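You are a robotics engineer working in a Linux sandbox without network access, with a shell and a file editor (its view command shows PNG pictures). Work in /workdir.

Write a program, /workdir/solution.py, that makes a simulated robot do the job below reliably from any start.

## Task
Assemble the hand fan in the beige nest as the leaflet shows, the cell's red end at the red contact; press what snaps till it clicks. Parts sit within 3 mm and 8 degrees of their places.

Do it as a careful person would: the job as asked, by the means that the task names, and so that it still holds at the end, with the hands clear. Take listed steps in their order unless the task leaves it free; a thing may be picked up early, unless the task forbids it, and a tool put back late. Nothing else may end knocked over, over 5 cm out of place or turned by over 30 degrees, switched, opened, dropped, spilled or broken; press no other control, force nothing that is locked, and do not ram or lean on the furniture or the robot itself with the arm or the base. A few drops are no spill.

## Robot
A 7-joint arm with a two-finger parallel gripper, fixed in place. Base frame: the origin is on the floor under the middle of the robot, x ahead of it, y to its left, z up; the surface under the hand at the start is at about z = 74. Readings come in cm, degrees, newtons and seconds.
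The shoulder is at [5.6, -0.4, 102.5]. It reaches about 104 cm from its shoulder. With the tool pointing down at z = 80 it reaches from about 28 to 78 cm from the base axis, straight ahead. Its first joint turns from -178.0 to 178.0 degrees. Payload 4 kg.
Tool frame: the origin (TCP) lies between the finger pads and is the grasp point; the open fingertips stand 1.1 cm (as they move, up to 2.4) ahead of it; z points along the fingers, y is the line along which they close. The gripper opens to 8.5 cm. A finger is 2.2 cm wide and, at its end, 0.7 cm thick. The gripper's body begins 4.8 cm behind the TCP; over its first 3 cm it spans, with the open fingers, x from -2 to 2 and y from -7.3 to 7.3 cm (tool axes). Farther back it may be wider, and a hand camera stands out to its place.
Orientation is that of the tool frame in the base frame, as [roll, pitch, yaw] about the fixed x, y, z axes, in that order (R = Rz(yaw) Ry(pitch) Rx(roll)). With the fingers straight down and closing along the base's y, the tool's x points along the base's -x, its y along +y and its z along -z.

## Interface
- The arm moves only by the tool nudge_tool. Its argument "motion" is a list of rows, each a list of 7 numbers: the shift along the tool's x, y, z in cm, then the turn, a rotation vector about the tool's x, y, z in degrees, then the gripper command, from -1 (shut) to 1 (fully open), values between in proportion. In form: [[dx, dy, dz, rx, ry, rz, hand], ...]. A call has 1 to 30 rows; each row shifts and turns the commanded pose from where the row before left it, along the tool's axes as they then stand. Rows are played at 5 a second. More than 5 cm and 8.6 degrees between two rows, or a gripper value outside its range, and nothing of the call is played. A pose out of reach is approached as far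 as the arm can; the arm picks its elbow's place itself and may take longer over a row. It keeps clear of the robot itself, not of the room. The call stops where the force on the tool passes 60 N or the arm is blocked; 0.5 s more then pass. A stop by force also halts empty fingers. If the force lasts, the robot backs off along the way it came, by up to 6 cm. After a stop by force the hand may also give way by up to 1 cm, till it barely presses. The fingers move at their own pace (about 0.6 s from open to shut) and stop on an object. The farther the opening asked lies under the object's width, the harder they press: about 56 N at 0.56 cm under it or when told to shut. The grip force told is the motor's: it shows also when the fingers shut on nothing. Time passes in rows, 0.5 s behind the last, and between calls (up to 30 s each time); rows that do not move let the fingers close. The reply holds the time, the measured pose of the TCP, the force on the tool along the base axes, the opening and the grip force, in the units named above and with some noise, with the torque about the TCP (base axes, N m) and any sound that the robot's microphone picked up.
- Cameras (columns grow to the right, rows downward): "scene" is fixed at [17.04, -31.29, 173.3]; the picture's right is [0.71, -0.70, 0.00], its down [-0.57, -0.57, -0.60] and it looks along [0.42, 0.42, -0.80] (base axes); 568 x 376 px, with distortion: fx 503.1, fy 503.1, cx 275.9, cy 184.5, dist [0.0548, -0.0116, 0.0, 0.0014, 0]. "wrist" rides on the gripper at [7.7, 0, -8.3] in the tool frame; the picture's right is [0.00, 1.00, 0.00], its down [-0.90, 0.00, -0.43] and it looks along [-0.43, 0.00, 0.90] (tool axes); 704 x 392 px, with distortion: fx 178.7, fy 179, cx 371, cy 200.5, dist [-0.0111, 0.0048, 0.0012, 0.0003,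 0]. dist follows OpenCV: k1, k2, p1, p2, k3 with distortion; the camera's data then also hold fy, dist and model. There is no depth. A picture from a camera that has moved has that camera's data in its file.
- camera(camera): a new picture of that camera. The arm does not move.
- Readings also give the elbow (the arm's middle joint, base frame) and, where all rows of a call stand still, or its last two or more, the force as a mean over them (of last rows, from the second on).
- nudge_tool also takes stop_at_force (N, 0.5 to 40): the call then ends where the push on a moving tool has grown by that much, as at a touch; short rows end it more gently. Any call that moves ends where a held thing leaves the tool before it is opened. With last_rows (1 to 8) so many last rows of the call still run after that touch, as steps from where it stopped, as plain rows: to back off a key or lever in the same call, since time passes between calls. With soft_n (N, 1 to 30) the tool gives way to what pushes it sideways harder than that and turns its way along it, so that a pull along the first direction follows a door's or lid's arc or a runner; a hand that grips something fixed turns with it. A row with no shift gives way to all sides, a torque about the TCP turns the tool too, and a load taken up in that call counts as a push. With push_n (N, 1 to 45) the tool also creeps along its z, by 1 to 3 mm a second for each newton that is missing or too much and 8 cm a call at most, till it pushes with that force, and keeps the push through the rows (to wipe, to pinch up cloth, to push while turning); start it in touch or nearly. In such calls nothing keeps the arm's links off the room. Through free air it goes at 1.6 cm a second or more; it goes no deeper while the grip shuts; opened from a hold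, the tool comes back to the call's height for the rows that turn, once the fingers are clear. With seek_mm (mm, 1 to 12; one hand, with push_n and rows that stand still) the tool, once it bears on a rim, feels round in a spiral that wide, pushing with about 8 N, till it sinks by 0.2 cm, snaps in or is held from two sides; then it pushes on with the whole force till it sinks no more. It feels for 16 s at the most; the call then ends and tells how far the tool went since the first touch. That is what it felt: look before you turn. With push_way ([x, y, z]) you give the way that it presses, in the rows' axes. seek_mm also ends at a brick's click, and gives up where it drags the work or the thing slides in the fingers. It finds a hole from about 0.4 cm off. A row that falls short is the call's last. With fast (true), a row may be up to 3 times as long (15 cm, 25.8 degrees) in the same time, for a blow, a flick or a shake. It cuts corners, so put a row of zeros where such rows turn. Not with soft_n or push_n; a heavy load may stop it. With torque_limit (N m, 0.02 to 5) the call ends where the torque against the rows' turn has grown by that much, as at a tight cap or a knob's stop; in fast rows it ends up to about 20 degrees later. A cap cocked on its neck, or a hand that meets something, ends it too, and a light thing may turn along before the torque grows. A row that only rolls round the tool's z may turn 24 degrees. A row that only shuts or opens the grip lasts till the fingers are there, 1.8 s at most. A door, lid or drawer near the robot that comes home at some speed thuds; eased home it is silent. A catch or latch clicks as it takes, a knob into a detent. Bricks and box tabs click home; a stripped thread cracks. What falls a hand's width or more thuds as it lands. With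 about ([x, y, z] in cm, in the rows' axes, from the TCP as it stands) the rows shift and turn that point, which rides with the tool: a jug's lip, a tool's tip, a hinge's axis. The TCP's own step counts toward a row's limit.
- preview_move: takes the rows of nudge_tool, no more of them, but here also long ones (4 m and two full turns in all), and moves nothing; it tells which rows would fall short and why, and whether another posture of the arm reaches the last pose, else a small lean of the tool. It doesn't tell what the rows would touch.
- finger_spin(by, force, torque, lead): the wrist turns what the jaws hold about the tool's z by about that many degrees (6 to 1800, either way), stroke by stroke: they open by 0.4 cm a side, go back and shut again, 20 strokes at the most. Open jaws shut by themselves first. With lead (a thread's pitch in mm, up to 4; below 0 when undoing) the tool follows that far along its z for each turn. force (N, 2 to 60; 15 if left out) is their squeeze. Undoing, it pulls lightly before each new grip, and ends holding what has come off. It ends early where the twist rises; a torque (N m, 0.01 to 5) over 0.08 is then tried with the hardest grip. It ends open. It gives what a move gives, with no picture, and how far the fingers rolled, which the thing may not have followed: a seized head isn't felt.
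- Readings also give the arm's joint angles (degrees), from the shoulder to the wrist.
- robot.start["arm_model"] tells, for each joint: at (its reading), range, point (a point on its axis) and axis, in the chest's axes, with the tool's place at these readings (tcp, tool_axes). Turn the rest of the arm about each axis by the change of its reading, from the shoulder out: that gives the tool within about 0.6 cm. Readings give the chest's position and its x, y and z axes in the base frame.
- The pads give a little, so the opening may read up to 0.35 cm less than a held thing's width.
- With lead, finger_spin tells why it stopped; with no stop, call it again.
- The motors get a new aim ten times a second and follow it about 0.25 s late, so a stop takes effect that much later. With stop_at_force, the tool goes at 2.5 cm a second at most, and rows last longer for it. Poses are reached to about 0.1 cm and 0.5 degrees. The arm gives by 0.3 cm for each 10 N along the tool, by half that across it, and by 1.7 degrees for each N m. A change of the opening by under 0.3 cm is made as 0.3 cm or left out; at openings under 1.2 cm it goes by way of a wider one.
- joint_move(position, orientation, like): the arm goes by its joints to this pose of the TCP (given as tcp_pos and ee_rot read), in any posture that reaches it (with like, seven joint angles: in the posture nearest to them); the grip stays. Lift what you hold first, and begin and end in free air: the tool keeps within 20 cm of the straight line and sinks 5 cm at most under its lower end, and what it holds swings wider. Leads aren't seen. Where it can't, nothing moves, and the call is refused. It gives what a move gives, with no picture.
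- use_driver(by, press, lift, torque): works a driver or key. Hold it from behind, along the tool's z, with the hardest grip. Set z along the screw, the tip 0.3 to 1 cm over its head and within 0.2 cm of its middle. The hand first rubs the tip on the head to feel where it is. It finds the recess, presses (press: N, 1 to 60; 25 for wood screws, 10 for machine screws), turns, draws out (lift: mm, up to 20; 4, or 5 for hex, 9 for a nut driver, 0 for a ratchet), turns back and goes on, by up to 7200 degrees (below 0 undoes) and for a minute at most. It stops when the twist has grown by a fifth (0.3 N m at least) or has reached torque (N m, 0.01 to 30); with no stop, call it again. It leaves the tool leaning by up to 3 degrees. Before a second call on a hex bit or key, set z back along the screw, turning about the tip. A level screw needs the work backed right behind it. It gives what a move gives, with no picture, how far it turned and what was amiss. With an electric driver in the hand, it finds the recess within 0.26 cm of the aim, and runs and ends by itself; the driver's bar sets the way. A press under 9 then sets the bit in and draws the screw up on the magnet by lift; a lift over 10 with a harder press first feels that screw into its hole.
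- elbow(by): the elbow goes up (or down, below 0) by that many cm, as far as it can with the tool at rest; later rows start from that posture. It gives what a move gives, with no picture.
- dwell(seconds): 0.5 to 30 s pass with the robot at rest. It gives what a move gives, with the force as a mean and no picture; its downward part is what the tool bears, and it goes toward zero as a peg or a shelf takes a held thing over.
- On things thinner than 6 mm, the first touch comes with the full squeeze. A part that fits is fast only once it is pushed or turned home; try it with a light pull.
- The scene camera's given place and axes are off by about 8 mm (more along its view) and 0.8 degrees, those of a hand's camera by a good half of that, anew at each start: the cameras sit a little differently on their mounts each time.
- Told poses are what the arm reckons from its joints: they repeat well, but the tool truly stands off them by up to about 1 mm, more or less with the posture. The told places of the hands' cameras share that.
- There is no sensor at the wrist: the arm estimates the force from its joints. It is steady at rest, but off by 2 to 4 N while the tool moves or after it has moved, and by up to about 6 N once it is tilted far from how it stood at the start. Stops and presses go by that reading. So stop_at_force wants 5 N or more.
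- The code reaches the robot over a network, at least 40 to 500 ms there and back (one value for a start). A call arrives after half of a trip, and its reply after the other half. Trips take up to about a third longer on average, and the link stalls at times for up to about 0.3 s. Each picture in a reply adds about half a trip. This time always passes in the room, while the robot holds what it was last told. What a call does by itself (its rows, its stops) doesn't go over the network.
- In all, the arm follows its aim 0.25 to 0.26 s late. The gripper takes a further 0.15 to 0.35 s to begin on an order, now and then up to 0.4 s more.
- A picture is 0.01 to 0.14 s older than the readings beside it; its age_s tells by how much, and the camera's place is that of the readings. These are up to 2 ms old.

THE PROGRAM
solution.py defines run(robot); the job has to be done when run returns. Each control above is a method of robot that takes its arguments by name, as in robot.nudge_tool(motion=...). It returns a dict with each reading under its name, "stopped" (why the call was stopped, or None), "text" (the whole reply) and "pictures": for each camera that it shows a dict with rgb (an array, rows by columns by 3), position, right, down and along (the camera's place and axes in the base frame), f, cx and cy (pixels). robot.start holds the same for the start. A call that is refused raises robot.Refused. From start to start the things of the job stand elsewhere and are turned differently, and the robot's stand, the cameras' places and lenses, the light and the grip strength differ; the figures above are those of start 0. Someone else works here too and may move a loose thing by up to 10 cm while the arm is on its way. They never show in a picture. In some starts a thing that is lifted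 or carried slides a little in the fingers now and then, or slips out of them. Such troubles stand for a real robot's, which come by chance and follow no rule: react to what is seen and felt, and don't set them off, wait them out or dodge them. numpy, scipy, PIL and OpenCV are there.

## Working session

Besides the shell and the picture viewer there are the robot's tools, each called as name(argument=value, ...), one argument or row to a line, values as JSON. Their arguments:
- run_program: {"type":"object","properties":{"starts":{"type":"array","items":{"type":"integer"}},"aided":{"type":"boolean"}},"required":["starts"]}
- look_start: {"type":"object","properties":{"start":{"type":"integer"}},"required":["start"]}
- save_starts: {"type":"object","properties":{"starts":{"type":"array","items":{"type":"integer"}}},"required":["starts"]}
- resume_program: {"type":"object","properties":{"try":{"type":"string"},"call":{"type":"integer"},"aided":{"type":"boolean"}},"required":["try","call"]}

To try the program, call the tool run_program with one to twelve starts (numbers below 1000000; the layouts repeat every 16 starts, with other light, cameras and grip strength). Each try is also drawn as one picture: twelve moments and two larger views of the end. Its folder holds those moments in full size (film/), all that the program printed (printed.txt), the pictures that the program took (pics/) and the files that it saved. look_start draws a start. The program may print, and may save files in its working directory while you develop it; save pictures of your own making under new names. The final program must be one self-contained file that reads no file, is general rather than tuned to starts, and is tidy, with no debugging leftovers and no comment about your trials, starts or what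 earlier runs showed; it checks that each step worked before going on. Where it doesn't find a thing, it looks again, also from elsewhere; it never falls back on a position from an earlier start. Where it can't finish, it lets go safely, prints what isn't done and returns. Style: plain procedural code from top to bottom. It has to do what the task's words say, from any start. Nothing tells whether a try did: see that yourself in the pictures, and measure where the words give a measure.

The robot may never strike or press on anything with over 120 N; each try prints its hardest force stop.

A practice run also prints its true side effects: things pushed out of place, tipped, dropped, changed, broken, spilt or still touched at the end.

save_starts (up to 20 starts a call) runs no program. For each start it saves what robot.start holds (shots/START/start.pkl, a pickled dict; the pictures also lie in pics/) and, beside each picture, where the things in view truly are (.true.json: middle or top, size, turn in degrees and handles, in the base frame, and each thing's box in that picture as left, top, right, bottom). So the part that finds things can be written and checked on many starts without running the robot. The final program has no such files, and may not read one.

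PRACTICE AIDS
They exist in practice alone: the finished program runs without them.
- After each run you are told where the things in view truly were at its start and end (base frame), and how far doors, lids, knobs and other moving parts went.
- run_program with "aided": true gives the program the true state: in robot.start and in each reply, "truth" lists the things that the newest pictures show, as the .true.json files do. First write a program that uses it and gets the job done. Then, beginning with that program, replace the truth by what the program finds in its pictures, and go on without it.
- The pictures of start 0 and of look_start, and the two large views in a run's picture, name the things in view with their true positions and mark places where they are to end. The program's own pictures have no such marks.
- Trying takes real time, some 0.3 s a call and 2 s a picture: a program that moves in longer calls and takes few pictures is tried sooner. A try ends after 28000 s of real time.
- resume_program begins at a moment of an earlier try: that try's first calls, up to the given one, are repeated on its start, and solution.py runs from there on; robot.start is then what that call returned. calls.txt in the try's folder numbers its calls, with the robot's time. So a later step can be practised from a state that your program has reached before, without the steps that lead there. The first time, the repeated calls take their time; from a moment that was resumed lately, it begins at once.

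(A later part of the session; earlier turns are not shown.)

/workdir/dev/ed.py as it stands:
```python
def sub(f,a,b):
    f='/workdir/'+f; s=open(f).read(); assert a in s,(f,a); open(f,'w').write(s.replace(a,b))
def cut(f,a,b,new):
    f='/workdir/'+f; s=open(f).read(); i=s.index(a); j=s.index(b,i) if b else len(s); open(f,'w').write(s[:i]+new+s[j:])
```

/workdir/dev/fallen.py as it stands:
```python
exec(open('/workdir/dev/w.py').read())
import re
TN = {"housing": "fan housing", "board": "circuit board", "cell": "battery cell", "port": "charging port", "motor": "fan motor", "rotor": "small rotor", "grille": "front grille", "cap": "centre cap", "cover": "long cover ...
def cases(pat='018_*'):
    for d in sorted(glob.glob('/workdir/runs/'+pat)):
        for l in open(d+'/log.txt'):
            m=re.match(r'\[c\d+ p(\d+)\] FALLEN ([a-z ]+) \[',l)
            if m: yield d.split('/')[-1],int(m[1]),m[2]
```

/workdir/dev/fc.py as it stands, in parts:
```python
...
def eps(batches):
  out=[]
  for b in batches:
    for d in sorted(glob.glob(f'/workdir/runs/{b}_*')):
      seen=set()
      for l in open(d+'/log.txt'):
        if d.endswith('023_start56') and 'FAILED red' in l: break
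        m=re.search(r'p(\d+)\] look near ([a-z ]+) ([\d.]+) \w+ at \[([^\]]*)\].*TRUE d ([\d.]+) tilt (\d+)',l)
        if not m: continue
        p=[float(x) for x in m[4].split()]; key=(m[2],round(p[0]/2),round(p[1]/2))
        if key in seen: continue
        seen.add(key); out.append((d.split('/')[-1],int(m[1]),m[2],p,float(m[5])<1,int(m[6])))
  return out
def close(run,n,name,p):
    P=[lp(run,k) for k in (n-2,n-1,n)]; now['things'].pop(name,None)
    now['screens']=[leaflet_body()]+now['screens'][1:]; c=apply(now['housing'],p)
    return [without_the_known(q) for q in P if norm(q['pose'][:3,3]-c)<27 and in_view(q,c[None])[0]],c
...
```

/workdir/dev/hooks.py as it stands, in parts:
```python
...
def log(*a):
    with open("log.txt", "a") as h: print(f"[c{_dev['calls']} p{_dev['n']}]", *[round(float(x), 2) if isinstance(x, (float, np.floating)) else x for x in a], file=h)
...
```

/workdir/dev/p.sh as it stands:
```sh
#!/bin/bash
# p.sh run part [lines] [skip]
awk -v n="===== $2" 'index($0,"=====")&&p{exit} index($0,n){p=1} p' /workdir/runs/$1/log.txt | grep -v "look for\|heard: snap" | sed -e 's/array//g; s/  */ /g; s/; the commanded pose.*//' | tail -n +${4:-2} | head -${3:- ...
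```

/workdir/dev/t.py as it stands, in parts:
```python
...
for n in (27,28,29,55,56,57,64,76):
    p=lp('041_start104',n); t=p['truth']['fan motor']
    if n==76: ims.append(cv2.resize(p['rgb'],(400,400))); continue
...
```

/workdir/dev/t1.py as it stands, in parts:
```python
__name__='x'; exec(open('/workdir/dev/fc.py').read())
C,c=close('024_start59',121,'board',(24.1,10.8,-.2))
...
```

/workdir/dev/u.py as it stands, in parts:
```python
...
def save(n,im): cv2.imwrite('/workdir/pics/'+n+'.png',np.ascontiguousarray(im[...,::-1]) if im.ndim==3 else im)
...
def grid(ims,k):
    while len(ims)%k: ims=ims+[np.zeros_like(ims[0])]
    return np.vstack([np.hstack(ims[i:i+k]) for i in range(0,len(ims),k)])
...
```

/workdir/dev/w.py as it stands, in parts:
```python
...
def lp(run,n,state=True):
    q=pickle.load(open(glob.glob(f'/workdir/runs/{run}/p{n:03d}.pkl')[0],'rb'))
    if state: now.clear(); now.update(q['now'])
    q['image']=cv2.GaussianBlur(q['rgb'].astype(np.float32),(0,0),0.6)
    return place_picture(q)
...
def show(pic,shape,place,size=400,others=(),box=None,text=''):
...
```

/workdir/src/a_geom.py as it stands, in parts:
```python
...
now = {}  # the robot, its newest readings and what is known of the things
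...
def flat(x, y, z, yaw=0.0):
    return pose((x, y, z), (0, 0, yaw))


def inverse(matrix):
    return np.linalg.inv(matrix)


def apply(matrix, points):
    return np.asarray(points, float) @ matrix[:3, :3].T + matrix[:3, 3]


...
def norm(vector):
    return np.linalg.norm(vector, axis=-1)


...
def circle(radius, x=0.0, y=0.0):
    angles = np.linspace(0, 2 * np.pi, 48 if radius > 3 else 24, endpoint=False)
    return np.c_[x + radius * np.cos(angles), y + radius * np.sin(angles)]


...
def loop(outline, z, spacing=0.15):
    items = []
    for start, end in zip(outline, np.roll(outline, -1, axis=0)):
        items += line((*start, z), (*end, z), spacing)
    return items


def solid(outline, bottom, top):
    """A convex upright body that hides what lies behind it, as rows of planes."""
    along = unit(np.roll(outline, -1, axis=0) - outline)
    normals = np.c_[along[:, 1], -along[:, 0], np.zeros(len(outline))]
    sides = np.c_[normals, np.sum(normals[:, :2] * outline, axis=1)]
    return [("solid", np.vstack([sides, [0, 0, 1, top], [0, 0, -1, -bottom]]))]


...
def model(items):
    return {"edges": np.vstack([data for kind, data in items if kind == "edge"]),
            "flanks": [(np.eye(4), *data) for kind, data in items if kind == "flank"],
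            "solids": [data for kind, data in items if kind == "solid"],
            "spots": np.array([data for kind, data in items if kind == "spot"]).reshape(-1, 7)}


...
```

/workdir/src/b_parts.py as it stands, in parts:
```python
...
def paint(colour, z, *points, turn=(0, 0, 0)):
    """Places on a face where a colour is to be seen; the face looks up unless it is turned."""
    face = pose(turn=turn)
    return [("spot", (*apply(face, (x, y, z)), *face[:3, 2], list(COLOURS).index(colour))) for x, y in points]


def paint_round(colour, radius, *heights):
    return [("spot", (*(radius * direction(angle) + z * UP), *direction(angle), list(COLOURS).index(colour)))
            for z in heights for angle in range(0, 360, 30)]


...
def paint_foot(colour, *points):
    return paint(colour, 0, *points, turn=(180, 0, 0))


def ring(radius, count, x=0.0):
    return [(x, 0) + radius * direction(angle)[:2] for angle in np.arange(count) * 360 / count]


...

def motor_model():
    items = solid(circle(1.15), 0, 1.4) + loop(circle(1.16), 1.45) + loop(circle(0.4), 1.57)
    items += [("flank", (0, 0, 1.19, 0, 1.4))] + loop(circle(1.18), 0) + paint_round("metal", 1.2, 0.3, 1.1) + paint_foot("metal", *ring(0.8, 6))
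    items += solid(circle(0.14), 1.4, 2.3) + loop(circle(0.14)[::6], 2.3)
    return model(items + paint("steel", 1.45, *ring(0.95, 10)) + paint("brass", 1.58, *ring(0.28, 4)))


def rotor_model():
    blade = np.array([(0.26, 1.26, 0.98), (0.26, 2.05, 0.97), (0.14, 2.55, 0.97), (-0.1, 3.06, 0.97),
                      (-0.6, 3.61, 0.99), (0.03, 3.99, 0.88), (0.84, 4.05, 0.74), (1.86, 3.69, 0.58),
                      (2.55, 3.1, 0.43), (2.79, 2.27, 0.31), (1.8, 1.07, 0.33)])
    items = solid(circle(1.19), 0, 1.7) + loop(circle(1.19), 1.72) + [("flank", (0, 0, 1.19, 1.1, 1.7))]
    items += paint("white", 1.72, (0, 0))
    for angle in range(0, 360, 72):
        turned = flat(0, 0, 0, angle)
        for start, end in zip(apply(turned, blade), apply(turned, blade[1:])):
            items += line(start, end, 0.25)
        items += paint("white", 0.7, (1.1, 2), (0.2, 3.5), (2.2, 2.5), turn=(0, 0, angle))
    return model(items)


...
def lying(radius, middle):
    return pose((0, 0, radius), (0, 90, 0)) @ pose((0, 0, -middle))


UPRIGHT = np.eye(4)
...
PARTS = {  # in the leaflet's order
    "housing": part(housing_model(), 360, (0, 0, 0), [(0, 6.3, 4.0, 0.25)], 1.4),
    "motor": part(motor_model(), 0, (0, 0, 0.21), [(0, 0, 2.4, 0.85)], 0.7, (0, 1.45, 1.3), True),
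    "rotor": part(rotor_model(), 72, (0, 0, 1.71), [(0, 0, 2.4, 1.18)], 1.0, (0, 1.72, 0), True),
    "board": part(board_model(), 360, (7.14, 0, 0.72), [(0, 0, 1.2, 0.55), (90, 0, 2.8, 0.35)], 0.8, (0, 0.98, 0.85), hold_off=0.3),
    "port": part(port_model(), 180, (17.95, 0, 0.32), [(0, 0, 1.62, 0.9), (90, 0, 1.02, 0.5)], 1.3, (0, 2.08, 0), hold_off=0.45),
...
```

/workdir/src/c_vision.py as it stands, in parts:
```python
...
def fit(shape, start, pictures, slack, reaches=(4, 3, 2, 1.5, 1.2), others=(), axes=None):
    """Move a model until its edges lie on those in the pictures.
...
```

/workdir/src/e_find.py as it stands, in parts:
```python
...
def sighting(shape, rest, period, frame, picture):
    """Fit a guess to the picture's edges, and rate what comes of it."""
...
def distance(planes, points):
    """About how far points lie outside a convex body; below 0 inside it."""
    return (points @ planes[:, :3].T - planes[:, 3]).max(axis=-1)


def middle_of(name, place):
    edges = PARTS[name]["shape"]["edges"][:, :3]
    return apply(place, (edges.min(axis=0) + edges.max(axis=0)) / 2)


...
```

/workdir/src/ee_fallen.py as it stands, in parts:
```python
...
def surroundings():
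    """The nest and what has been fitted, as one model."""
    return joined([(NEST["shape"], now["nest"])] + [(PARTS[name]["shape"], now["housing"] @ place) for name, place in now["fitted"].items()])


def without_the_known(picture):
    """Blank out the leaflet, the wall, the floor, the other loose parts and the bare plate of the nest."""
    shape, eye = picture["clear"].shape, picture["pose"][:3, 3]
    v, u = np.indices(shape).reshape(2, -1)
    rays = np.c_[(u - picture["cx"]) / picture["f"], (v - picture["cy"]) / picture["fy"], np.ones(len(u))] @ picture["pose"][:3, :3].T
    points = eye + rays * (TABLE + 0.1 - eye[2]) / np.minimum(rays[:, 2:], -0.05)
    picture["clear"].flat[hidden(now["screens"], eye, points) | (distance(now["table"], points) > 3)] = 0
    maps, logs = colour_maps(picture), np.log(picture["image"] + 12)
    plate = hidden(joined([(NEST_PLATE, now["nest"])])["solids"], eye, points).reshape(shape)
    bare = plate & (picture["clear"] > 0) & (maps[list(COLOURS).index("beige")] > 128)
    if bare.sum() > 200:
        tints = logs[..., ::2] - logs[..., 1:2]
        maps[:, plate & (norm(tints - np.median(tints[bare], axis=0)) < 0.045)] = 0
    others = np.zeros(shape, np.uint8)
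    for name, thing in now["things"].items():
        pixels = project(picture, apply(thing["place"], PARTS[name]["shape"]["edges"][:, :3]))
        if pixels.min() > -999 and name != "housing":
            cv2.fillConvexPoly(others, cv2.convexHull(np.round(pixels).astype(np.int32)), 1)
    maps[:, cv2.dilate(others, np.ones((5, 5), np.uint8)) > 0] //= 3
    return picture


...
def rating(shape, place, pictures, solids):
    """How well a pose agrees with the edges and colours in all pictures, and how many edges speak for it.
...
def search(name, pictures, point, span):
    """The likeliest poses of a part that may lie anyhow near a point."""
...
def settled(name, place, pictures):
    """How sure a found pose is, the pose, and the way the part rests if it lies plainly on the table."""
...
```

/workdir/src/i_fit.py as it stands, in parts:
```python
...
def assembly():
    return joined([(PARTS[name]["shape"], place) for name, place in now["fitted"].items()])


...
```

```bash
cd /workdir && cat > dev/mo.py <<'E'
"""lying-motor episodes: rerun search+settled; mo.py half"""
__name__='x'
exec(open('/workdir/dev/fc.py').read())
E_=[]
for d in sorted(glob.glob('/workdir/runs/0[2-4]*')):
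    if not os.path.exists(d+'/log.txt'): continue
    for l in open(d+'/log.txt'):
        m=re.search(r'p(\d+)\] look near motor ([\d.]+) \w+ at \[([^\]]*)\] tilt (\d+) TRUE d ([\d.]+) tilt (\d+)',l)
        if m and float(m[5])<1.6: E_.append((d.split('/')[-1],int(m[1]),[float(x) for x in m[3].split()],float(m[2]),int(m[4]),float(m[5]),int(m[6])))
for run,n,p,q0,t0,d0,tt in E_[int(sys.argv[1])::int(sys.argv[2])]:
    try:
        C,c=close(run,n,'motor',p); now['carried']=True
        t=lp(run,n,False)['truth']['fan motor']
        f=search('motor',C,c,3)[:1]
        q,pl,rest=settled('motor',f[0],C)
        print(run,n,f"old q {q0} tilt {t0} d {d0} | new q {q:.2f} tilt {np.degrees(np.arccos(pl[2,2])):.0f} d {norm(middle_of('motor',pl)-t['centre']):.1f} | true tilt {tt}",flush=True)
    except Exception as e: print(run,n,'ERR',repr(e)[:60])
E
nproc; (python3 dev/mo.py 0 2 > /tmp/a0 & python3 dev/mo.py 1 2 > /tmp/a1; wait); sort /tmp/a0 /tmp/a1 | tee /tmp/mo_base
```

```text
2
021_start42 25 old q 0.66 tilt 141 d 0.1 | new q 0.67 tilt 142 d 0.1 | true tilt 138
021_start42 33 old q 0.66 tilt 0 d 0.1 | new q 0.85 tilt 0 d 0.1 | true tilt 0
021_start42 40 old q 0.57 tilt 100 d 0.2 | new q 0.76 tilt 94 d 0.1 | true tilt 87
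022_start51 24 old q 0.68 tilt 0 d 0.1 | new q 0.87 tilt 0 d 0.1 | true tilt 0
023_start55 103 old q 0.62 tilt 143 d 0.3 | new q 0.82 tilt 140 d 0.3 | true tilt 138
023_start55 111 old q 0.69 tilt 0 d 0.1 | new q 0.86 tilt 0 d 0.1 | true tilt 0
023_start55 81 old q 0.63 tilt 99 d 0.2 | new q 0.79 tilt 98 d 0.2 | true tilt 90
023_start55 88 old q 0.65 tilt 93 d 0.2 | new q 0.82 tilt 92 d 0.2 | true tilt 90
023_start55 96 old q 0.68 tilt 0 d 0.1 | new q 0.86 tilt nan d 0.1 | true tilt 0
023_start58 25 old q 0.52 tilt 106 d 0.6 | new q 0.67 tilt 98 d 0.3 | true tilt 87
023_start58 39 old q 0.68 tilt 140 d 0.1 | new q 0.86 tilt 141 d 0.1 | true tilt 138
023_start58 47 old q 0.72 tilt 0 d 0.1 | new q 0.91 tilt nan d 0.1 | true tilt 0
024_start57 26 old q 0.63 tilt 0 d 0.1 | new q 0.79 tilt 0 d 0.1 | true tilt 0
024_start59 103 old q 0.7 tilt 0 d 0.1 | new q 0.87 tilt 0 d 0.1 | true tilt 0
024_start59 77 old q 0.48 tilt 107 d 0.4 | new q 0.65 tilt 93 d 0.1 | true tilt 93
024_start59 86 old q 0.53 tilt 106 d 0.3 | new q 0.63 tilt 105 d 0.3 | true tilt 93
024_start60 44 old q 0.6 tilt 4 d 0.2 | new q 0.61 tilt 4 d 0.2 | true tilt 0
026_start56 26 old q 0.71 tilt 0 d 0.1 | new q 0.87 tilt 0 d 0.1 | true tilt 0
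026_start59 38 old q 0.7 tilt 0 d 0.1 | new q 0.88 tilt 0 d 0.1 | true tilt 0
026_start69 127 old q 0.59 tilt 88 d 0.2 | new q 0.71 tilt 87 d 0.2 | true tilt 90
026_start69 130 old q 0.4 tilt 98 d 1.3 | new q 0.76 tilt 96 d 0.1 | true tilt 90
026_start69 87 old q 0.48 tilt 86 d 0.2 | new q 0.60 tilt 86 d 0.2 | true tilt 90
026_start70 110 old q 0.51 tilt 4 d 0.2 | new q 0.51 tilt 4 d 0.2 | true tilt 0
026_start70 119 old q 0.55 tilt 2 d 0.3 | new q 0.52 tilt 3 d 0.3 | true tilt 0
034_start74 25 old q 0.74 tilt 0 d 0.1 | new q 0.92 tilt 0 d 0.1 | true tilt 0
034_start76 25 old q 0.6 tilt 7 d 0.1 | new q 0.60 tilt 3 d 0.2 | true tilt 0
035_start88 176 old q 0.5 tilt 98 d 0.4 | new q 0.63 tilt 101 d 0.5 | true tilt 87
035_start88 191 old q 0.45 tilt 81 d 1.2 | new q 0.57 tilt 80 d 1.2 | true tilt 87
035_start88 216 old q 0.7 tilt 0 d 0.1 | new q 0.88 tilt 0 d 0.1 | true tilt 0
035_start88 223 old q 0.54 tilt 85 d 0.8 | new q 0.52 tilt 93 d 0.2 | true tilt 90
035_start88 226 old q 0.52 tilt 87 d 0.8 | new q 0.52 tilt 85 d 0.8 | true tilt 90
035_start88 235 old q 0.43 tilt 93 d 0.3 | new q 0.55 tilt 94 d 0.3 | true tilt 90
035_start88 25 old q 0.5 tilt 100 d 0.4 | new q 0.64 tilt 100 d 0.4 | true tilt 87
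035_start88 46 old q 0.5 tilt 97 d 0.4 | new q 0.62 tilt 95 d 0.4 | true tilt 87
035_start88 55 old q 0.43 tilt 165 d 0.6 | new q 0.59 tilt 80 d 1.2 | true tilt 87
037_start90 35 old q 0.6 tilt 3 d 0.2 | new q 0.62 tilt 1 d 0.2 | true tilt 0
040_start201 29 old q 0.9 tilt 0 d 0.1 | new q 0.89 tilt 0 d 0.1 | true tilt 0
040_start225 34 old q 0.87 tilt 0 d 0.1 | new q 0.87 tilt 0 d 0.1 | true tilt 0
040_start98 29 old q 0.89 tilt 0 d 0.1 | new q 0.88 tilt 0 d 0.1 | true tilt 0
041_start103 29 old q 0.59 tilt 3 d 0.2 | new q 0.59 tilt 3 d 0.2 | true tilt 0
041_start103 32 old q 0.59 tilt 4 d 0.2 | new q 0.59 tilt 2 d 0.2 | true tilt 0
041_start104 29 old q 0.45 tilt 93 d 1.1 | new q 0.57 tilt 103 d 0.7 | true tilt 90
041_start104 57 old q 0.52 tilt 101 d 0.7 | new q 0.53 tilt 102 d 0.7 | true tilt 90
041_start104 72 old q 0.58 tilt 90 d 0.3 | new q 0.58 tilt 91 d 0.3 | true tilt 90
041_start106 39 old q 0.75 tilt 0 d 0.1 | new q 0.75 tilt 0 d 0.1 | true tilt 0
041_start106 46 old q 0.67 tilt 0 d 0.1 | new q 0.68 tilt 0 d 0.1 | true tilt 0
041_start109 29 old q 0.72 tilt 0 d 0.1 | new q 0.72 tilt 0 d 0.1 | true tilt 0/workdir/dev/mo.py:16: RuntimeWarning: invalid value encountered in arccos
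  print(run,n,f"old q {q0} tilt {t0} d {d0} | new q {q:.2f} tilt {np.degrees(np.arccos(pl[2,2])):.0f} d {norm(middle_of('motor',pl)-t['centre']):.1f} | true tilt {tt}",flush=True)
/workdir/dev/mo.py:16: RuntimeWarning: invalid value encountered in arccos
  print(run,n,f"old q {q0} tilt {t0} d {d0} | new q {q:.2f} tilt {np.degrees(np.arccos(pl[2,2])):.0f} d {norm(middle_of('motor',pl)-t['centre']):.1f} | true tilt {tt}",flush=True)
```

```bash
cd /workdir && grep -n "flank" -B1 -A8 src/c_vision.py | head -50; cat > dev/t.py <<'E'
__name__='x'
exec(open('/workdir/dev/fc.py').read())
ims=[]
for run,n,p in (('041_start104',57,[8.1,-14,0.1]),('041_start104',72,[5.5,-14.5,-0.2]),('035_start88',191,None),('035_start88',226,None)):
    t=lp(run,n)['truth']['fan motor']
    C,c=close(run,n,'motor',apply(inverse(now['housing']),np.array(t['centre'])))
    sh=PARTS['motor']['shape']; best=[]
    for yaw in range(0,360,20):
        pl=flat(*t['centre'][:2],74,yaw)@lying(1.2,1.15)
        pl=fit(sh,pl,C,(0.3,0.3,0,0,0,10),(5,3,2,1.2))[0]
        best.append((rating(sh,pl,C,surroundings()['solids'])[0]-0.2*norm(middle_of('motor',pl)[:2]-t['centre'][:2]),yaw,pl))
    q,yaw,pl=max(best,key=lambda b:b[0]); print(run,n,round(q,2),yaw,middle_of('motor',pl),t['centre'],len(C))
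    ims+=[show(c_,sh,pl,400,box=((0,0,1),60)) for c_ in C]
save('t',grid(ims,4))
E
python3 dev/t.py
```

```text
041_start104 57 0.39 320 [50.132  4.439 75.2  ] [50.2, 4.4, 75.2] 3
041_start104 72 0.44 280 [49.106  7.423 75.2  ] [49.2, 7.5, 75.2] 3
035_start88 191 0.36 60 [46.576  0.726 75.2  ] [46.8, 0.8, 75.2] 3
035_start88 226 -0.0 140 [64.097 16.188 75.2  ] [64.1, 16.2, 76.6] 3
```

View /workdir/pics/t.png

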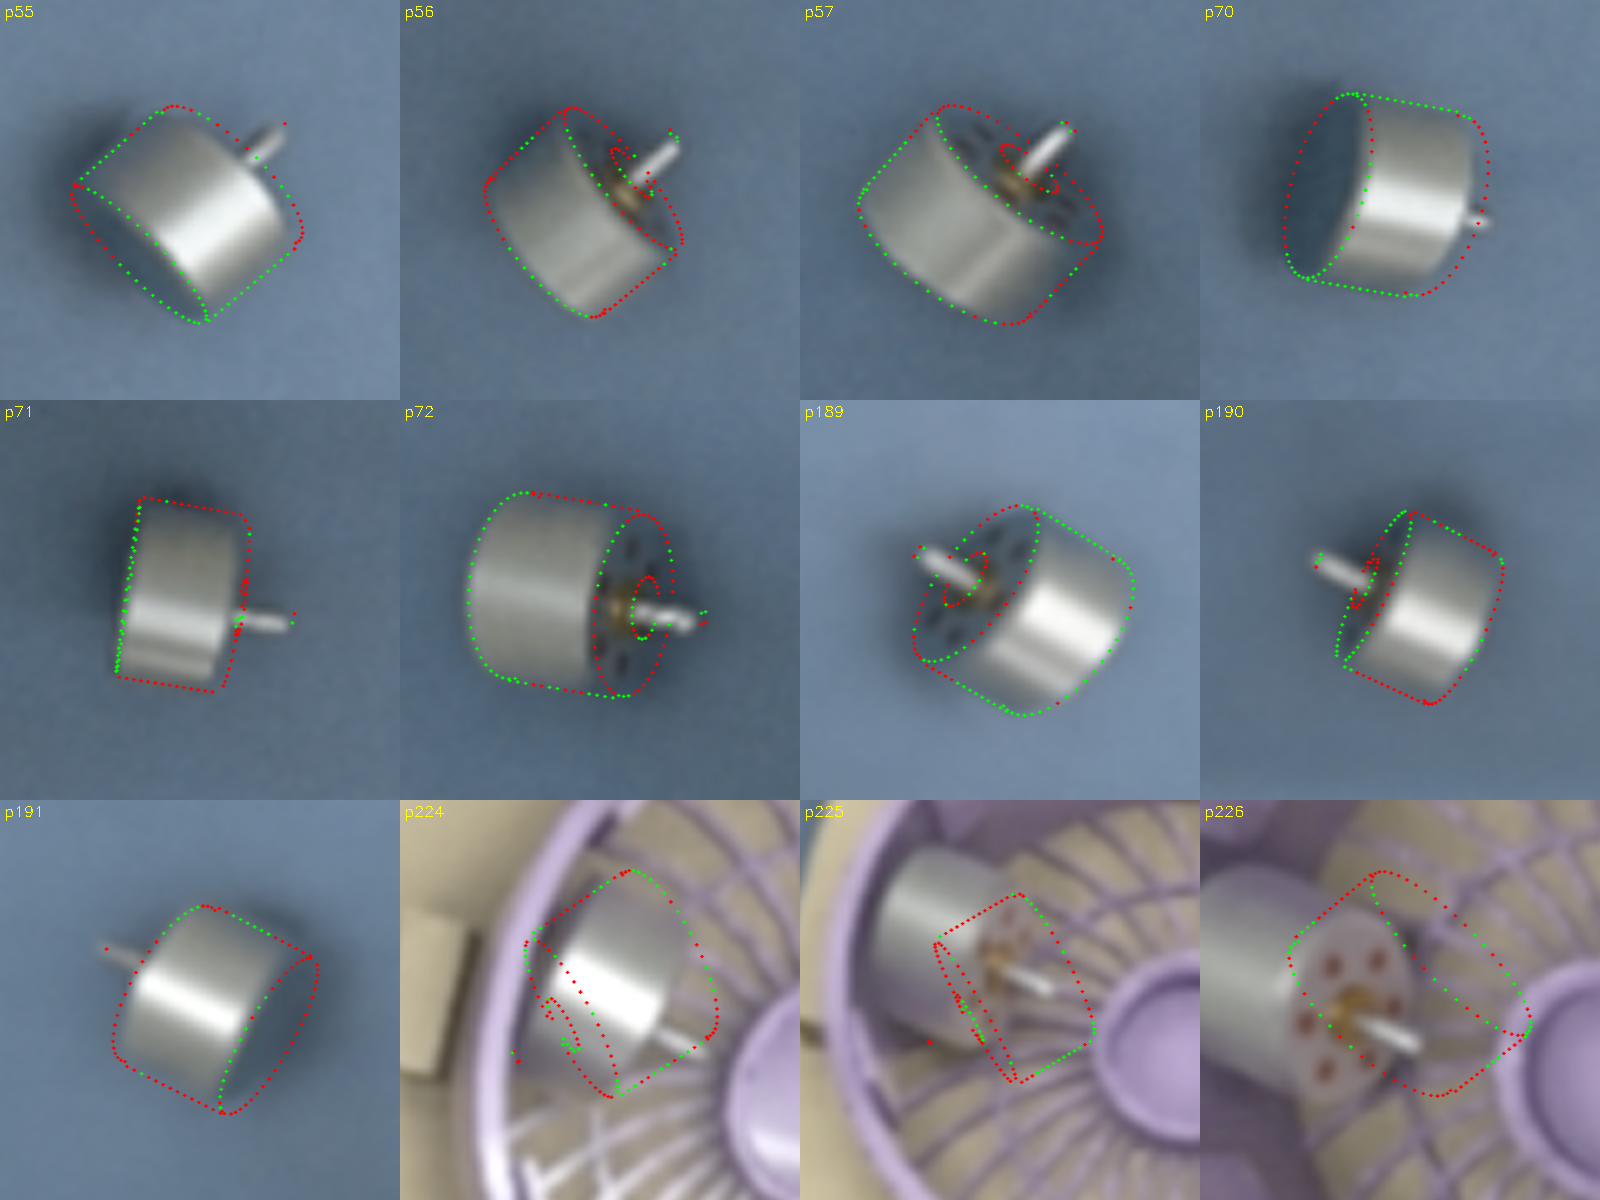

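```bash
cd /workdir && cat > dev/t.py <<'E'
__name__='x'
exec(open('/workdir/dev/fc.py').read())
def mm(L,r,boss):
    items = solid(circle(1.15), 0, L-0.03) + loop(circle(r), L) + loop(circle(0.4), boss)
    items += [("flank", (0, 0, r, 0, L)),("flank",(0,0,0.1,1.6,2.3))] + loop(circle(r), 0) + paint_round("metal", 1.2, 0.3, 1.1) + paint_foot("metal", *ring(0.8, 6))
    items += solid(circle(0.08), 1.4, 2.3) + loop(circle(0.1)[::6], 2.3)
    return model(items + paint("steel", L, *ring(0.95, 10)) + paint("brass", boss, *ring(0.28, 4)))
sets=[]
for run,n,yaw in (('041_start104',57,320),('041_start104',72,280),('035_start88',191,60)):
    t=lp(run,n)['truth']['fan motor']
    C,c=close(run,n,'motor',apply(inverse(now['housing']),np.array(t['centre'])))
    sets.append((C,flat(*t['centre'][:2],74,yaw)@lying(1.2,1.15)))
for r in (1.12,1.16,1.2):
  for L in (1.15,1.2,1.25,1.3,1.35,1.45):
    sh=mm(L,r,L+0.13); row=[]
    for C,pl in sets:
        pl,s=fit(sh,pl,C,(0.3,0.3,0.1,0,0,10),(5,3,2,1.2)); row.append(round(s,2))
    print(r,L,row)
sh=mm(1.25,1.17,1.4)
save('t',grid([show(c,sh,fit(sh,pl,C,(0.3,0.3,0.1,0,0,10),(5,3,2,1.2))[0],400,box=((0,0,1),60)) for C,pl in sets for c in C][:8],4))
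E
python3 dev/t.py; python3 dev/s.py 04[01] -v 0 | grep -A3 -E "^(grip|held|press|touch|seat)" | grep -E "^[a-z]|motor"
```

```text
1.12 1.15 [np.float64(0.5), np.float64(0.48), np.float64(0.43)]
1.12 1.2 [np.float64(0.53), np.float64(0.56), np.float64(0.53)]
1.12 1.25 [np.float64(0.54), np.float64(0.64), np.float64(0.59)]
1.12 1.3 [np.float64(0.62), np.float64(0.66), np.float64(0.62)]
1.12 1.35 [np.float64(0.6), np.float64(0.62), np.float64(0.63)]
1.12 1.45 [np.float64(0.53), np.float64(0.5), np.float64(0.53)]
1.16 1.15 [np.float64(0.53), np.float64(0.63), np.float64(0.44)]
1.16 1.2 [np.float64(0.57), np.float64(0.67), np.float64(0.52)]
1.16 1.25 [np.float64(0.53), np.float64(0.62), np.float64(0.52)]
1.16 1.3 [np.float64(0.56), np.float64(0.61), np.float64(0.55)]
1.16 1.35 [np.float64(0.53), np.float64(0.57), np.float64(0.59)]
1.16 1.45 [np.float64(0.45), np.float64(0.48), np.float64(0.49)]
1.2 1.15 [np.float64(0.48), np.float64(0.6), np.float64(0.47)]
1.2 1.2 [np.float64(0.53), np.float64(0.62), np.float64(0.48)]
1.2 1.25 [np.float64(0.54), np.float64(0.61), np.float64(0.53)]
1.2 1.3 [np.float64(0.55), np.float64(0.59), np.float64(0.56)]
1.2 1.35 [np.float64(0.53), np.float64(0.55), np.float64(0.55)]
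1.2 1.45 [np.float64(0.42), np.float64(0.51), np.float64(0.48)]
grip w,share,dx,dy
   motor   n51 [2.23 0.5  0.06 0.02] [0.25 0.28 0.06 0.04]
held share,dx,dy,dyaw
   motor   n26 [ 0.74 -0.09  0.    0.  ] [0.08 0.05 0.01 0.  ]
press
   motor   n23 [ 0.14  0.01 20.78 -2.09] [0.04 0.04 5.06 1.44]
seat share,base,dx,dy
   motor   n23 [ 0.68  0.   -0.03 -0.  ] [0.08 0.   0.04 0.02]
touch
   motor   n26 [-0.    0.02  0.17] [0.04 0.05 0.08]
```

View /workdir/pics/t.png

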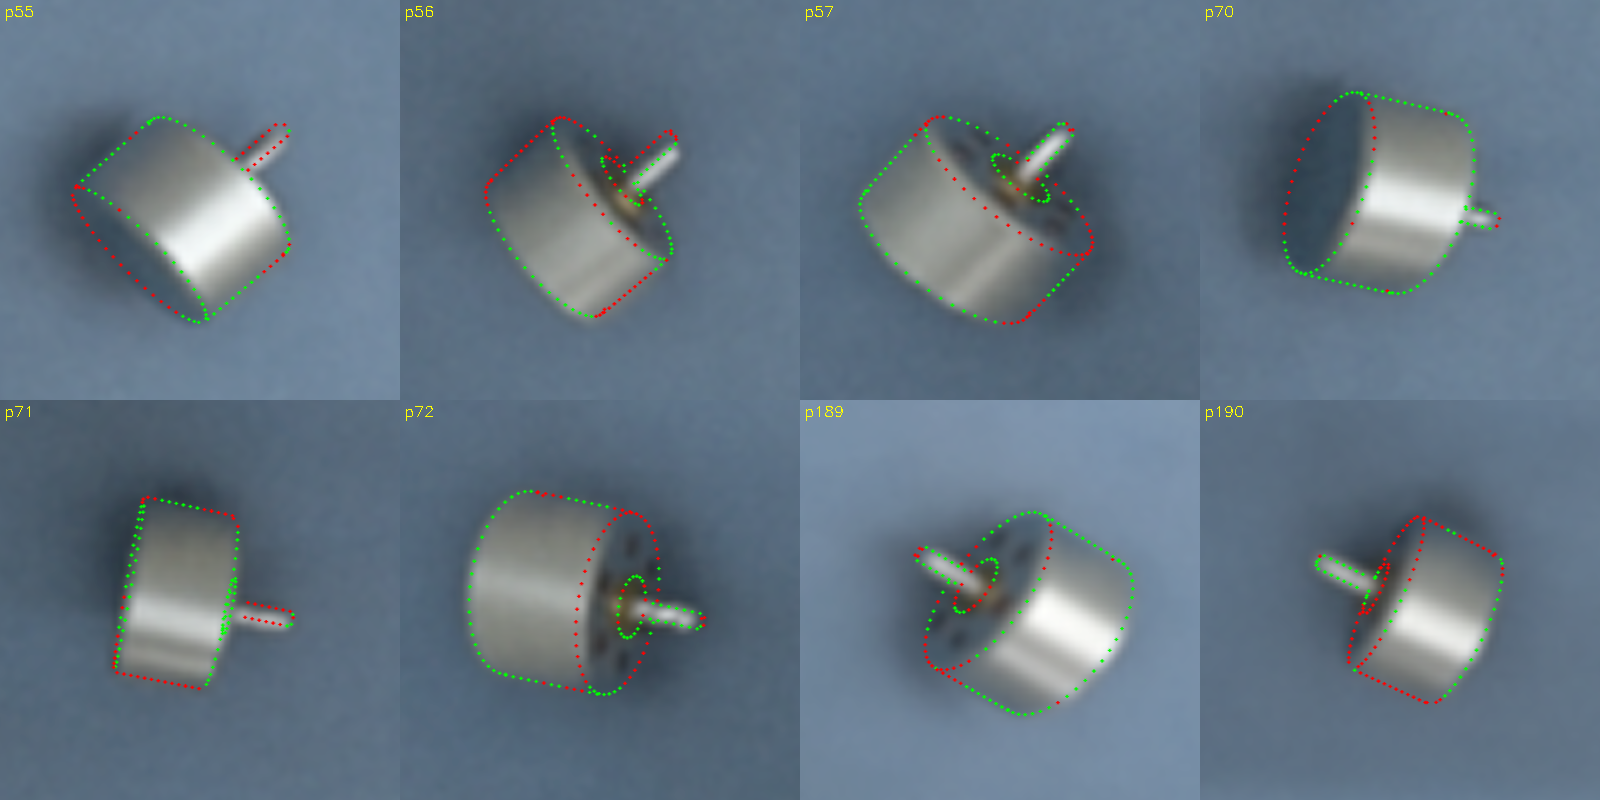

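```bash
cd /workdir && python3 - <<'E'
exec(open('dev/ed.py').read())
sub('src/b_parts.py','''    items += solid(circle(0.14), 1.4, 2.3) + loop(circle(0.14)[::6], 2.3)
''','''    items += solid(circle(0.08), 1.4, 2.3) + loop(circle(0.14)[::6], 2.3) + [("flank", (0, 0, 0.11, 1.6, 2.3))] + paint_round("metal", 0.09, 2.0)
''')
sub('src/ee_fallen.py','(distance(now["table"], points) > 3)','(distance(now["table"], points) > -0.5)')
s=open('dev/mo.py').read().replace("if m and float(m[5])<1.6:","if m and float(m[5])<1.6 and (int(m[6]) or int(m[4])):")
open('dev/mo.py','w').write(s)
E
(python3 dev/mo.py 0 2 > /tmp/a0 & python3 dev/mo.py 1 2 > /tmp/a1; wait); sort /tmp/a0 /tmp/a1 > /tmp/mo_new; python3 - <<'E'
b={tuple(l.split()[:2]):l.split('|')[1] for l in open('/tmp/mo_base')}
for l in open('/tmp/mo_new'): k=tuple(l.split()[:2]); print(*k,b[k][4:],'->',l.split('|',1)[1][4:].strip())
E
```

```text
021_start42 25  q 0.67 tilt 142 d 0.1  -> q 0.67 tilt 142 d 0.1 | true tilt 138
021_start42 40  q 0.76 tilt 94 d 0.1  -> q 0.79 tilt 99 d 0.1 | true tilt 87
023_start55 103  q 0.82 tilt 140 d 0.3  -> q 0.77 tilt 141 d 0.3 | true tilt 138
023_start55 81  q 0.79 tilt 98 d 0.2  -> q 0.81 tilt 97 d 0.2 | true tilt 90
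023_start55 88  q 0.82 tilt 92 d 0.2  -> q 0.72 tilt 107 d 0.4 | true tilt 90
023_start58 25  q 0.67 tilt 98 d 0.3  -> q 0.68 tilt 96 d 0.2 | true tilt 87
023_start58 39  q 0.86 tilt 141 d 0.1  -> q 0.85 tilt 141 d 0.1 | true tilt 138
024_start59 77  q 0.65 tilt 93 d 0.1  -> q 0.64 tilt 107 d 0.4 | true tilt 93
024_start59 86  q 0.63 tilt 105 d 0.3  -> q 0.64 tilt 104 d 0.4 | true tilt 93
024_start60 44  q 0.61 tilt 4 d 0.2  -> q 0.61 tilt 4 d 0.2 | true tilt 0
026_start69 127  q 0.71 tilt 87 d 0.2  -> q 0.79 tilt 86 d 0.2 | true tilt 90
026_start69 130  q 0.76 tilt 96 d 0.1  -> q 0.78 tilt 94 d 0.1 | true tilt 90
026_start69 87  q 0.60 tilt 86 d 0.2  -> q 0.68 tilt 86 d 0.2 | true tilt 90
026_start70 110  q 0.51 tilt 4 d 0.2  -> q 0.47 tilt 2 d 0.2 | true tilt 0
026_start70 119  q 0.52 tilt 3 d 0.3  -> q 0.50 tilt 3 d 0.3 | true tilt 0
034_start76 25  q 0.60 tilt 3 d 0.2  -> q 0.60 tilt 7 d 0.1 | true tilt 0
035_start88 176  q 0.63 tilt 101 d 0.5  -> q 0.65 tilt 90 d 0.3 | true tilt 87
035_start88 191  q 0.57 tilt 80 d 1.2  -> q 0.62 tilt 81 d 0.2 | true tilt 87
035_start88 223  q 0.52 tilt 93 d 0.2  -> q 0.54 tilt 91 d 0.2 | true tilt 90
035_start88 226  q 0.52 tilt 85 d 0.8  -> q 0.51 tilt 94 d 0.2 | true tilt 90
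035_start88 235  q 0.55 tilt 94 d 0.3  -> q 0.42 tilt 100 d 0.7 | true tilt 90
035_start88 25  q 0.64 tilt 100 d 0.4  -> q 0.58 tilt 103 d 0.4 | true tilt 87
035_start88 46  q 0.62 tilt 95 d 0.4  -> q 0.58 tilt 101 d 0.4 | true tilt 87
035_start88 55  q 0.59 tilt 80 d 1.2  -> q 0.56 tilt 107 d 0.5 | true tilt 87
037_start90 35  q 0.62 tilt 1 d 0.2  -> q 0.62 tilt 1 d 0.2 | true tilt 0
041_start103 29  q 0.59 tilt 3 d 0.2  -> q 0.59 tilt 3 d 0.2 | true tilt 0
041_start103 32  q 0.59 tilt 2 d 0.2  -> q 0.57 tilt 2 d 0.2 | true tilt 0
041_start104 29  q 0.57 tilt 103 d 0.7  -> q 0.52 tilt 82 d 0.2 | true tilt 90
041_start104 57  q 0.53 tilt 102 d 0.7  -> q 0.45 tilt 88 d 0.3 | true tilt 90
041_start104 72  q 0.58 tilt 91 d 0.3  -> q 0.63 tilt 89 d 0.2 | true tilt 90
```

```bash
cd /workdir && sed -n 95,142p src/a_geom.py; grep -n "def outline_of" -A16 src/a_geom.py; grep -n "def visible_edges" -A22 src/c_vision.py; dev/p.sh 041_start110 motor 8; cat > dev/t.py <<'E'
exec(open('/workdir/dev/w.py').read())
import re
ims=[]
for run in ('041_start110','041_start105'):
  L=open(f'/workdir/runs/{run}/log.txt').read().split('===== motor')[1].split('=====')[0]
  for tag in ('seen','gripped','  held','SEATED'):
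    n=int(re.findall(r'p(\d+)\] '+tag,L)[-1]); p=lp(run,n); sh=PARTS['motor']['shape']
    pl=now['things']['motor']['place'] if tag in('seen','gripped') else p['tool']@now['held']['pose'] if tag=='  held' else now['housing']@PARTS['motor']['seat']
    pl=fit(sh,pl,[p],(0.15,0.15,0,0,0,0))[0]
    ims.append(show(p,sh,pl,400))
save('t',grid(ims,4))
E
python3 dev/t.py
```

```text
            points.append(middle + corner * direction(90 * quarter + angle)[:2])
    return np.array(points)


def line(start, end, spacing=0.15):
    start, end = np.array(start, float), np.array(end, float)
    count = max(1, int(round(norm(end - start) / spacing + 0.013)))
    points = start + np.outer((np.arange(count) + 0.5) / count, end - start)
    return [("edge", np.c_[points, np.tile(unit(end - start), (count, 1))])]


def loop(outline, z, spacing=0.15):
    items = []
    for start, end in zip(outline, np.roll(outline, -1, axis=0)):
        items += line((*start, z), (*end, z), spacing)
    return items


def solid(outline, bottom, top):
    """A convex upright body that hides what lies behind it, as rows of planes."""
    along = unit(np.roll(outline, -1, axis=0) - outline)
    normals = np.c_[along[:, 1], -along[:, 0], np.zeros(len(outline))]
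    sides = np.c_[normals, np.sum(normals[:, :2] * outline, axis=1)]
    return [("solid", np.vstack([sides, [0, 0, 1, top], [0, 0, -1, -bottom]]))]


def block(outline, bottom, top, foot=True):
    items = solid(outline, bottom, top) + loop(outline, top)
    for corner in outline:
        items += line((*corner, bottom), (*corner, top))
    return items + (loop(outline, bottom) if foot else [])


def cylinder(radius, bottom, top, x=0.0, y=0.0, foot=True):
    outline = circle(radius, x, y)
    items = solid(outline, bottom, top) + loop(outline, top) + [("flank", (x, y, radius, bottom, top))]
    return items + (loop(outline, bottom) if foot else [])


def wall(outline, thickness, bottom, top):
    """A thin upright wall just inside an outline."""
    items = []
    for start, end in zip(outline, np.roll(outline, -1, axis=0)):
        inward = thickness * np.array([start[1] - end[1], end[0] - start[0]]) / norm(end - start)
        items += solid(np.array([start, end, end + inward, start + inward]), bottom, top)
    return items


178:def outline_of(shape, eye):
179-    """All edge samples of a model, with the flanks of its cylinders as the eye sees them."""
180-    edges = [shape["edges"]]
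181-    for place, x, y, radius, bottom, top in shape["flanks"]:
182-        towards = apply(inverse(place), eye)[:2] - (x, y)
183-        if norm(towards) > 1.5 * radius:
184-            spread = np.degrees(np.arccos(radius / norm(towards)))
185-            for side in (-1, 1):
186-                foot = (x, y, 0) + radius * direction(heading(towards) + side * spread)
187-                edges.append(line(apply(place, foot + bottom * UP), apply(place, foot + top * UP), 0.1)[0][1])
188-    return np.vstack(edges)
189-
190-
29:def visible_edges(shape, place, picture, others=()):
30-    """The model's edge samples that the picture shows, and their normals in the picture."""
31-    eye = apply(inverse(place), picture["pose"][:3, 3])
32-    edges = outline_of(shape, eye)
33-    edges = edges[in_view(picture, apply(place, edges[:, :3]))]
34-    edges = edges[~hidden(shape["solids"], eye, edges[:, :3])]
35-    for solids, other in others:
36-        local = inverse(other)
37-        edges = edges[~hidden(solids, apply(local, picture["pose"][:3, 3]), apply(local @ place, edges[:, :3]))]
38-    pixels = project(picture, apply(place, edges[:, :3]))
39-    along = project(picture, apply(place, edges[:, :3] + 0.01 * edges[:, 3:])) - pixels
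40-    scale = 0.01 * picture["f"] / norm(edges[:, :3] - eye)
41-    keep = norm(along) > 0.3 * scale
42-    along = unit(along[keep])
43-    return edges[keep, :3], pixels[keep], np.c_[-along[:, 1], along[:, 0]]
44-
45-
46-def find_edges(picture, pixels, normals, reach):
47-    """For each sample, how far along its normal the picture's edge lies, and how strong it is."""
48-    steps = np.arange(-np.ceil(2 * reach) - 2, np.ceil(2 * reach) + 3) * 0.5
49-    along = np.c_[normals[:, 1], -normals[:, 0]]
50-    places = pixels[:, None] + normals[:, None] * steps[None, :, None]
51-    profile = sum(sample(picture["image"], places + k * along[:, None], cv2.INTER_CUBIC) for k in (-1, 0, 1)) / 3
[c55 p22] seen motor (True, 0.69, ([42.831, 26.95 , 75.15 ]), ([-0.02 , -0.124, 0. ])) TRUE [42.8, 26.8] foot 74.0 yaw 11.0 tilt 0
[c57 p22] take True 2.47 35.9 [ 0. -0.] miss 0.05
[c59 p23] gripped 2.36 21.0 0.67 [0.073 0.005] [ 0.056 -0.001 3.201] [0. 0. 0.]
[c61 p24] held 0.71 [-0.16 0.007] 0.0 err [0.11 0.02 1.25] TRUE [ 0.15 -0.06] foot 1.2 yaw 66.0 tilt 1
[c63 p24] touch [-0.01 0.06 0.14] F [-0.8, 0.0, 0.0] w 2.36 stop
[c71 p24] pressed 0.14 0.01 18 [-2.3, -0.2, 19.5] True 0.0
[c75 p25] SEATED motor 0.58 0 [-0.035 -0.058] -34.95 housing [0.069 0.069] -0.35 TRUE [0.15 0.04] foot -0.0 yaw 66.0 tilt 0
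```

View /workdir/pics/t.png

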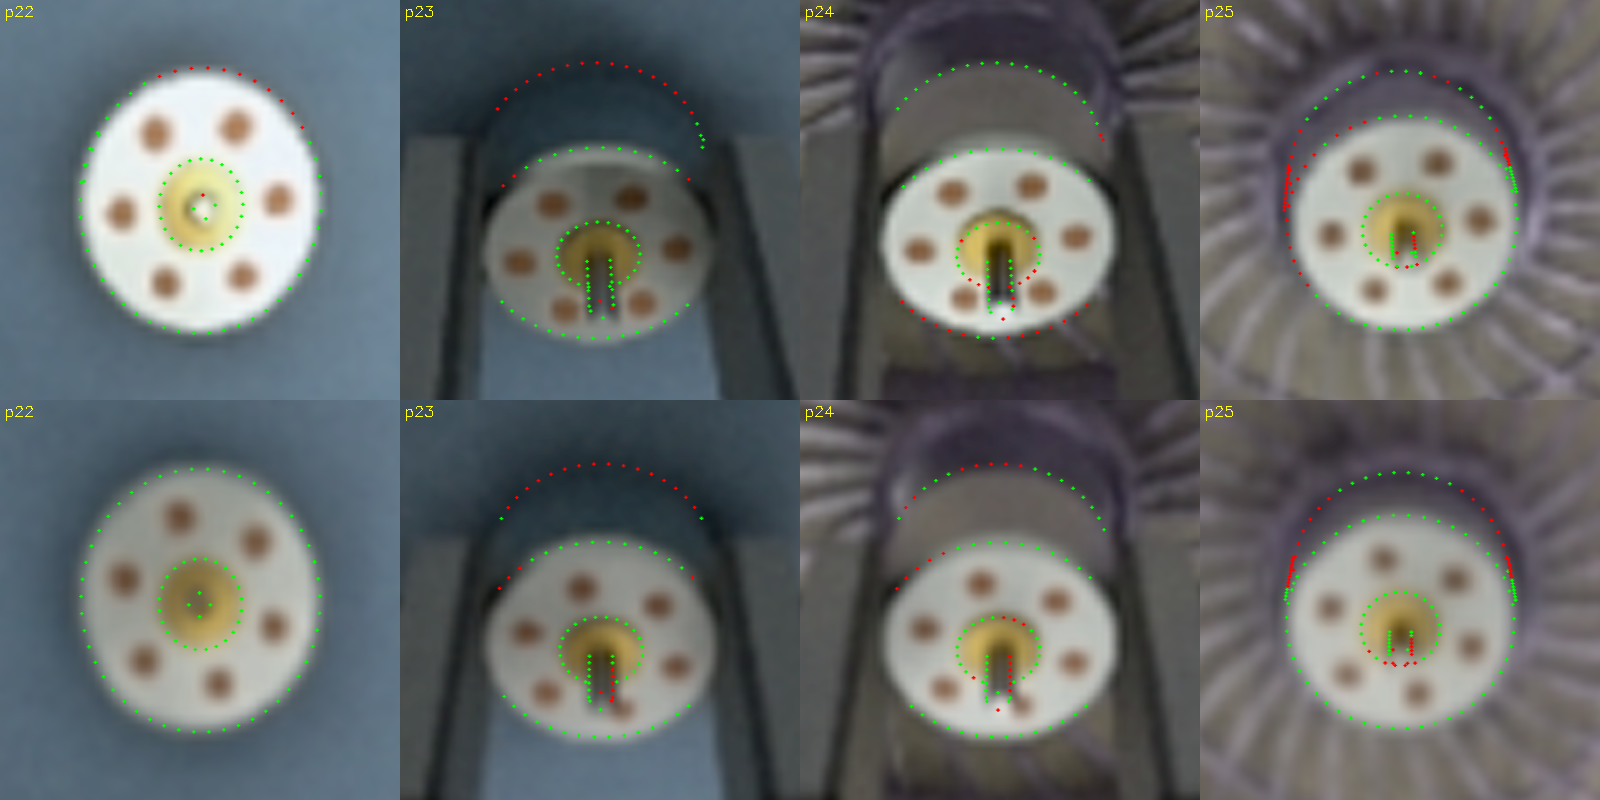

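```bash
cd /workdir && python3 - <<'E'
exec(open('dev/ed.py').read())
s=open('src/b_parts.py').read()
a=s.index('def motor_model'); b=s.index('def rotor_model')
s=s[:a]+'''def motor_model():
    items = solid(circle(1.13), 0, 1.31) + loop(circle(1.15), 1.35) + loop(circle(0.38), 1.48) + loop(circle(1.16), 0)
    items += [("flank", (0, 0, 1.18, 0, 1.3))] + paint_round("metal", 1.2, 0.3, 1.0) + paint_foot("metal", *ring(0.8, 6))
    items += solid(circle(0.08), 1.3, 2.3) + loop(circle(0.12)[::6], 2.3) + [("flank", (0, 0, 0.11, 1.5, 2.3))] + paint_round("metal", 0.09, 2.0)
    return model(items + paint("steel", 1.35, *ring(0.95, 10)) + paint("brass", 1.49, *ring(0.28, 4)))


'''+s[b:]
open('src/b_parts.py','w').write(s)
E
cat > dev/t.py <<'E'
exec(open('/workdir/dev/w.py').read())
import re
R=[]
for d in sorted(glob.glob('/workdir/runs/041_*'))+sorted(glob.glob('/workdir/runs/040_*')):
  run=d.split('/')[-1]
  L=open(f'/workdir/runs/{run}/log.txt').read().split('===== motor')[1].split('=====')[0]
  if 'look near' in L or L.count('gripped')>1: continue
  sh=PARTS['motor']['shape']; n={t:int(re.findall(r'p(\d+)\] '+t,L)[-1]) for t in ('seen','gripped','  held','SEATED')}
  p=lp(run,n['seen']); s=sighting(sh,UPRIGHT,0,now['things']['motor']['place'],p)
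  p=lp(run,n['gripped']); g,gs=fit(sh,s['place'],[p],(0.15,0.15,0,0,0,0)); held=inverse(p['tool'])@g; d1=(held-inverse(p['tool'])@s['place'])[:2,3]
  p=lp(run,n['  held']); h,hs=fit(sh,p['tool']@held,[p],(0.15,0.15,0,0,0,0),others=[(assembly()['solids'],now['housing'])]); d2=(inverse(p['tool'])@h-held)[:2,3]
  p=lp(run,n['SEATED']); e=now['housing']@PARTS['motor']['seat']; z,zs=fit(sh,e,[p],(0.2,0.2,0,0,0,0),others=[(assembly()['solids'],now['housing'])])
  R.append([s['quality'],gs,d1[0],hs,d2[0],zs,*(inverse(e)@z)[:2,3]])
print(len(R),'q gs dx hs dx2 seatshare x y',np.mean(R,0),np.std(R,0),np.min(R,0),sep='\n')
E
python3 dev/t.py; (python3 dev/mo.py 0 2 > /tmp/a0 & python3 dev/mo.py 1 2 > /tmp/a1; wait); sort /tmp/a0 /tmp/a1 | cut -d'|' -f2,3 | paste - - 
```

```text
14
q gs dx hs dx2 seatshare x y
[ 0.824  0.603  0.017  0.804 -0.046  0.757  0.047 -0.002]
[0.186 0.101 0.06  0.069 0.061 0.068 0.027 0.044]
[ 0.207  0.418 -0.064  0.727 -0.145  0.641 -0.015 -0.076]
 new q 0.73 tilt 141 d 0.1 | true tilt 138	 new q 0.87 tilt 81 d 0.3 | true tilt 87
 new q 0.93 tilt 139 d 0.1 | true tilt 138	 new q 0.78 tilt 97 d 0.1 | true tilt 90
 new q 0.78 tilt 92 d 0.2 | true tilt 90	 new q 0.87 tilt 87 d 0.0 | true tilt 87
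 new q 0.88 tilt 142 d 0.1 | true tilt 138	 new q 0.66 tilt 107 d 0.3 | true tilt 93
 new q 0.64 tilt 105 d 0.2 | true tilt 93	 new q 0.59 tilt 3 d 0.1 | true tilt 0
 new q 0.85 tilt 92 d 0.1 | true tilt 90	 new q 0.87 tilt 93 d 0.0 | true tilt 90
 new q 0.84 tilt 91 d 0.2 | true tilt 90	 new q 0.49 tilt 3 d 0.2 | true tilt 0
 new q 0.56 tilt 1 d 0.3 | true tilt 0	 new q 0.62 tilt 4 d 0.1 | true tilt 0
 new q 0.75 tilt 92 d 0.2 | true tilt 87	 new q 0.75 tilt 88 d 0.2 | true tilt 87
 new q 0.56 tilt 91 d 0.2 | true tilt 90	 new q 0.54 tilt 92 d 0.2 | true tilt 90
 new q 0.70 tilt 91 d 0.3 | true tilt 90	 new q 0.72 tilt 92 d 0.2 | true tilt 87
 new q 0.77 tilt 90 d 0.2 | true tilt 87	 new q 0.79 tilt 89 d 0.2 | true tilt 87
 new q 0.62 tilt 1 d 0.2 | true tilt 0	 new q 0.59 tilt 2 d 0.1 | true tilt 0
 new q 0.57 tilt 2 d 0.1 | true tilt 0	 new q 0.83 tilt 91 d 0.1 | true tilt 90
 new q 0.74 tilt 93 d 0.2 | true tilt 90	 new q 0.76 tilt 94 d 0.2 | true tilt 90
```

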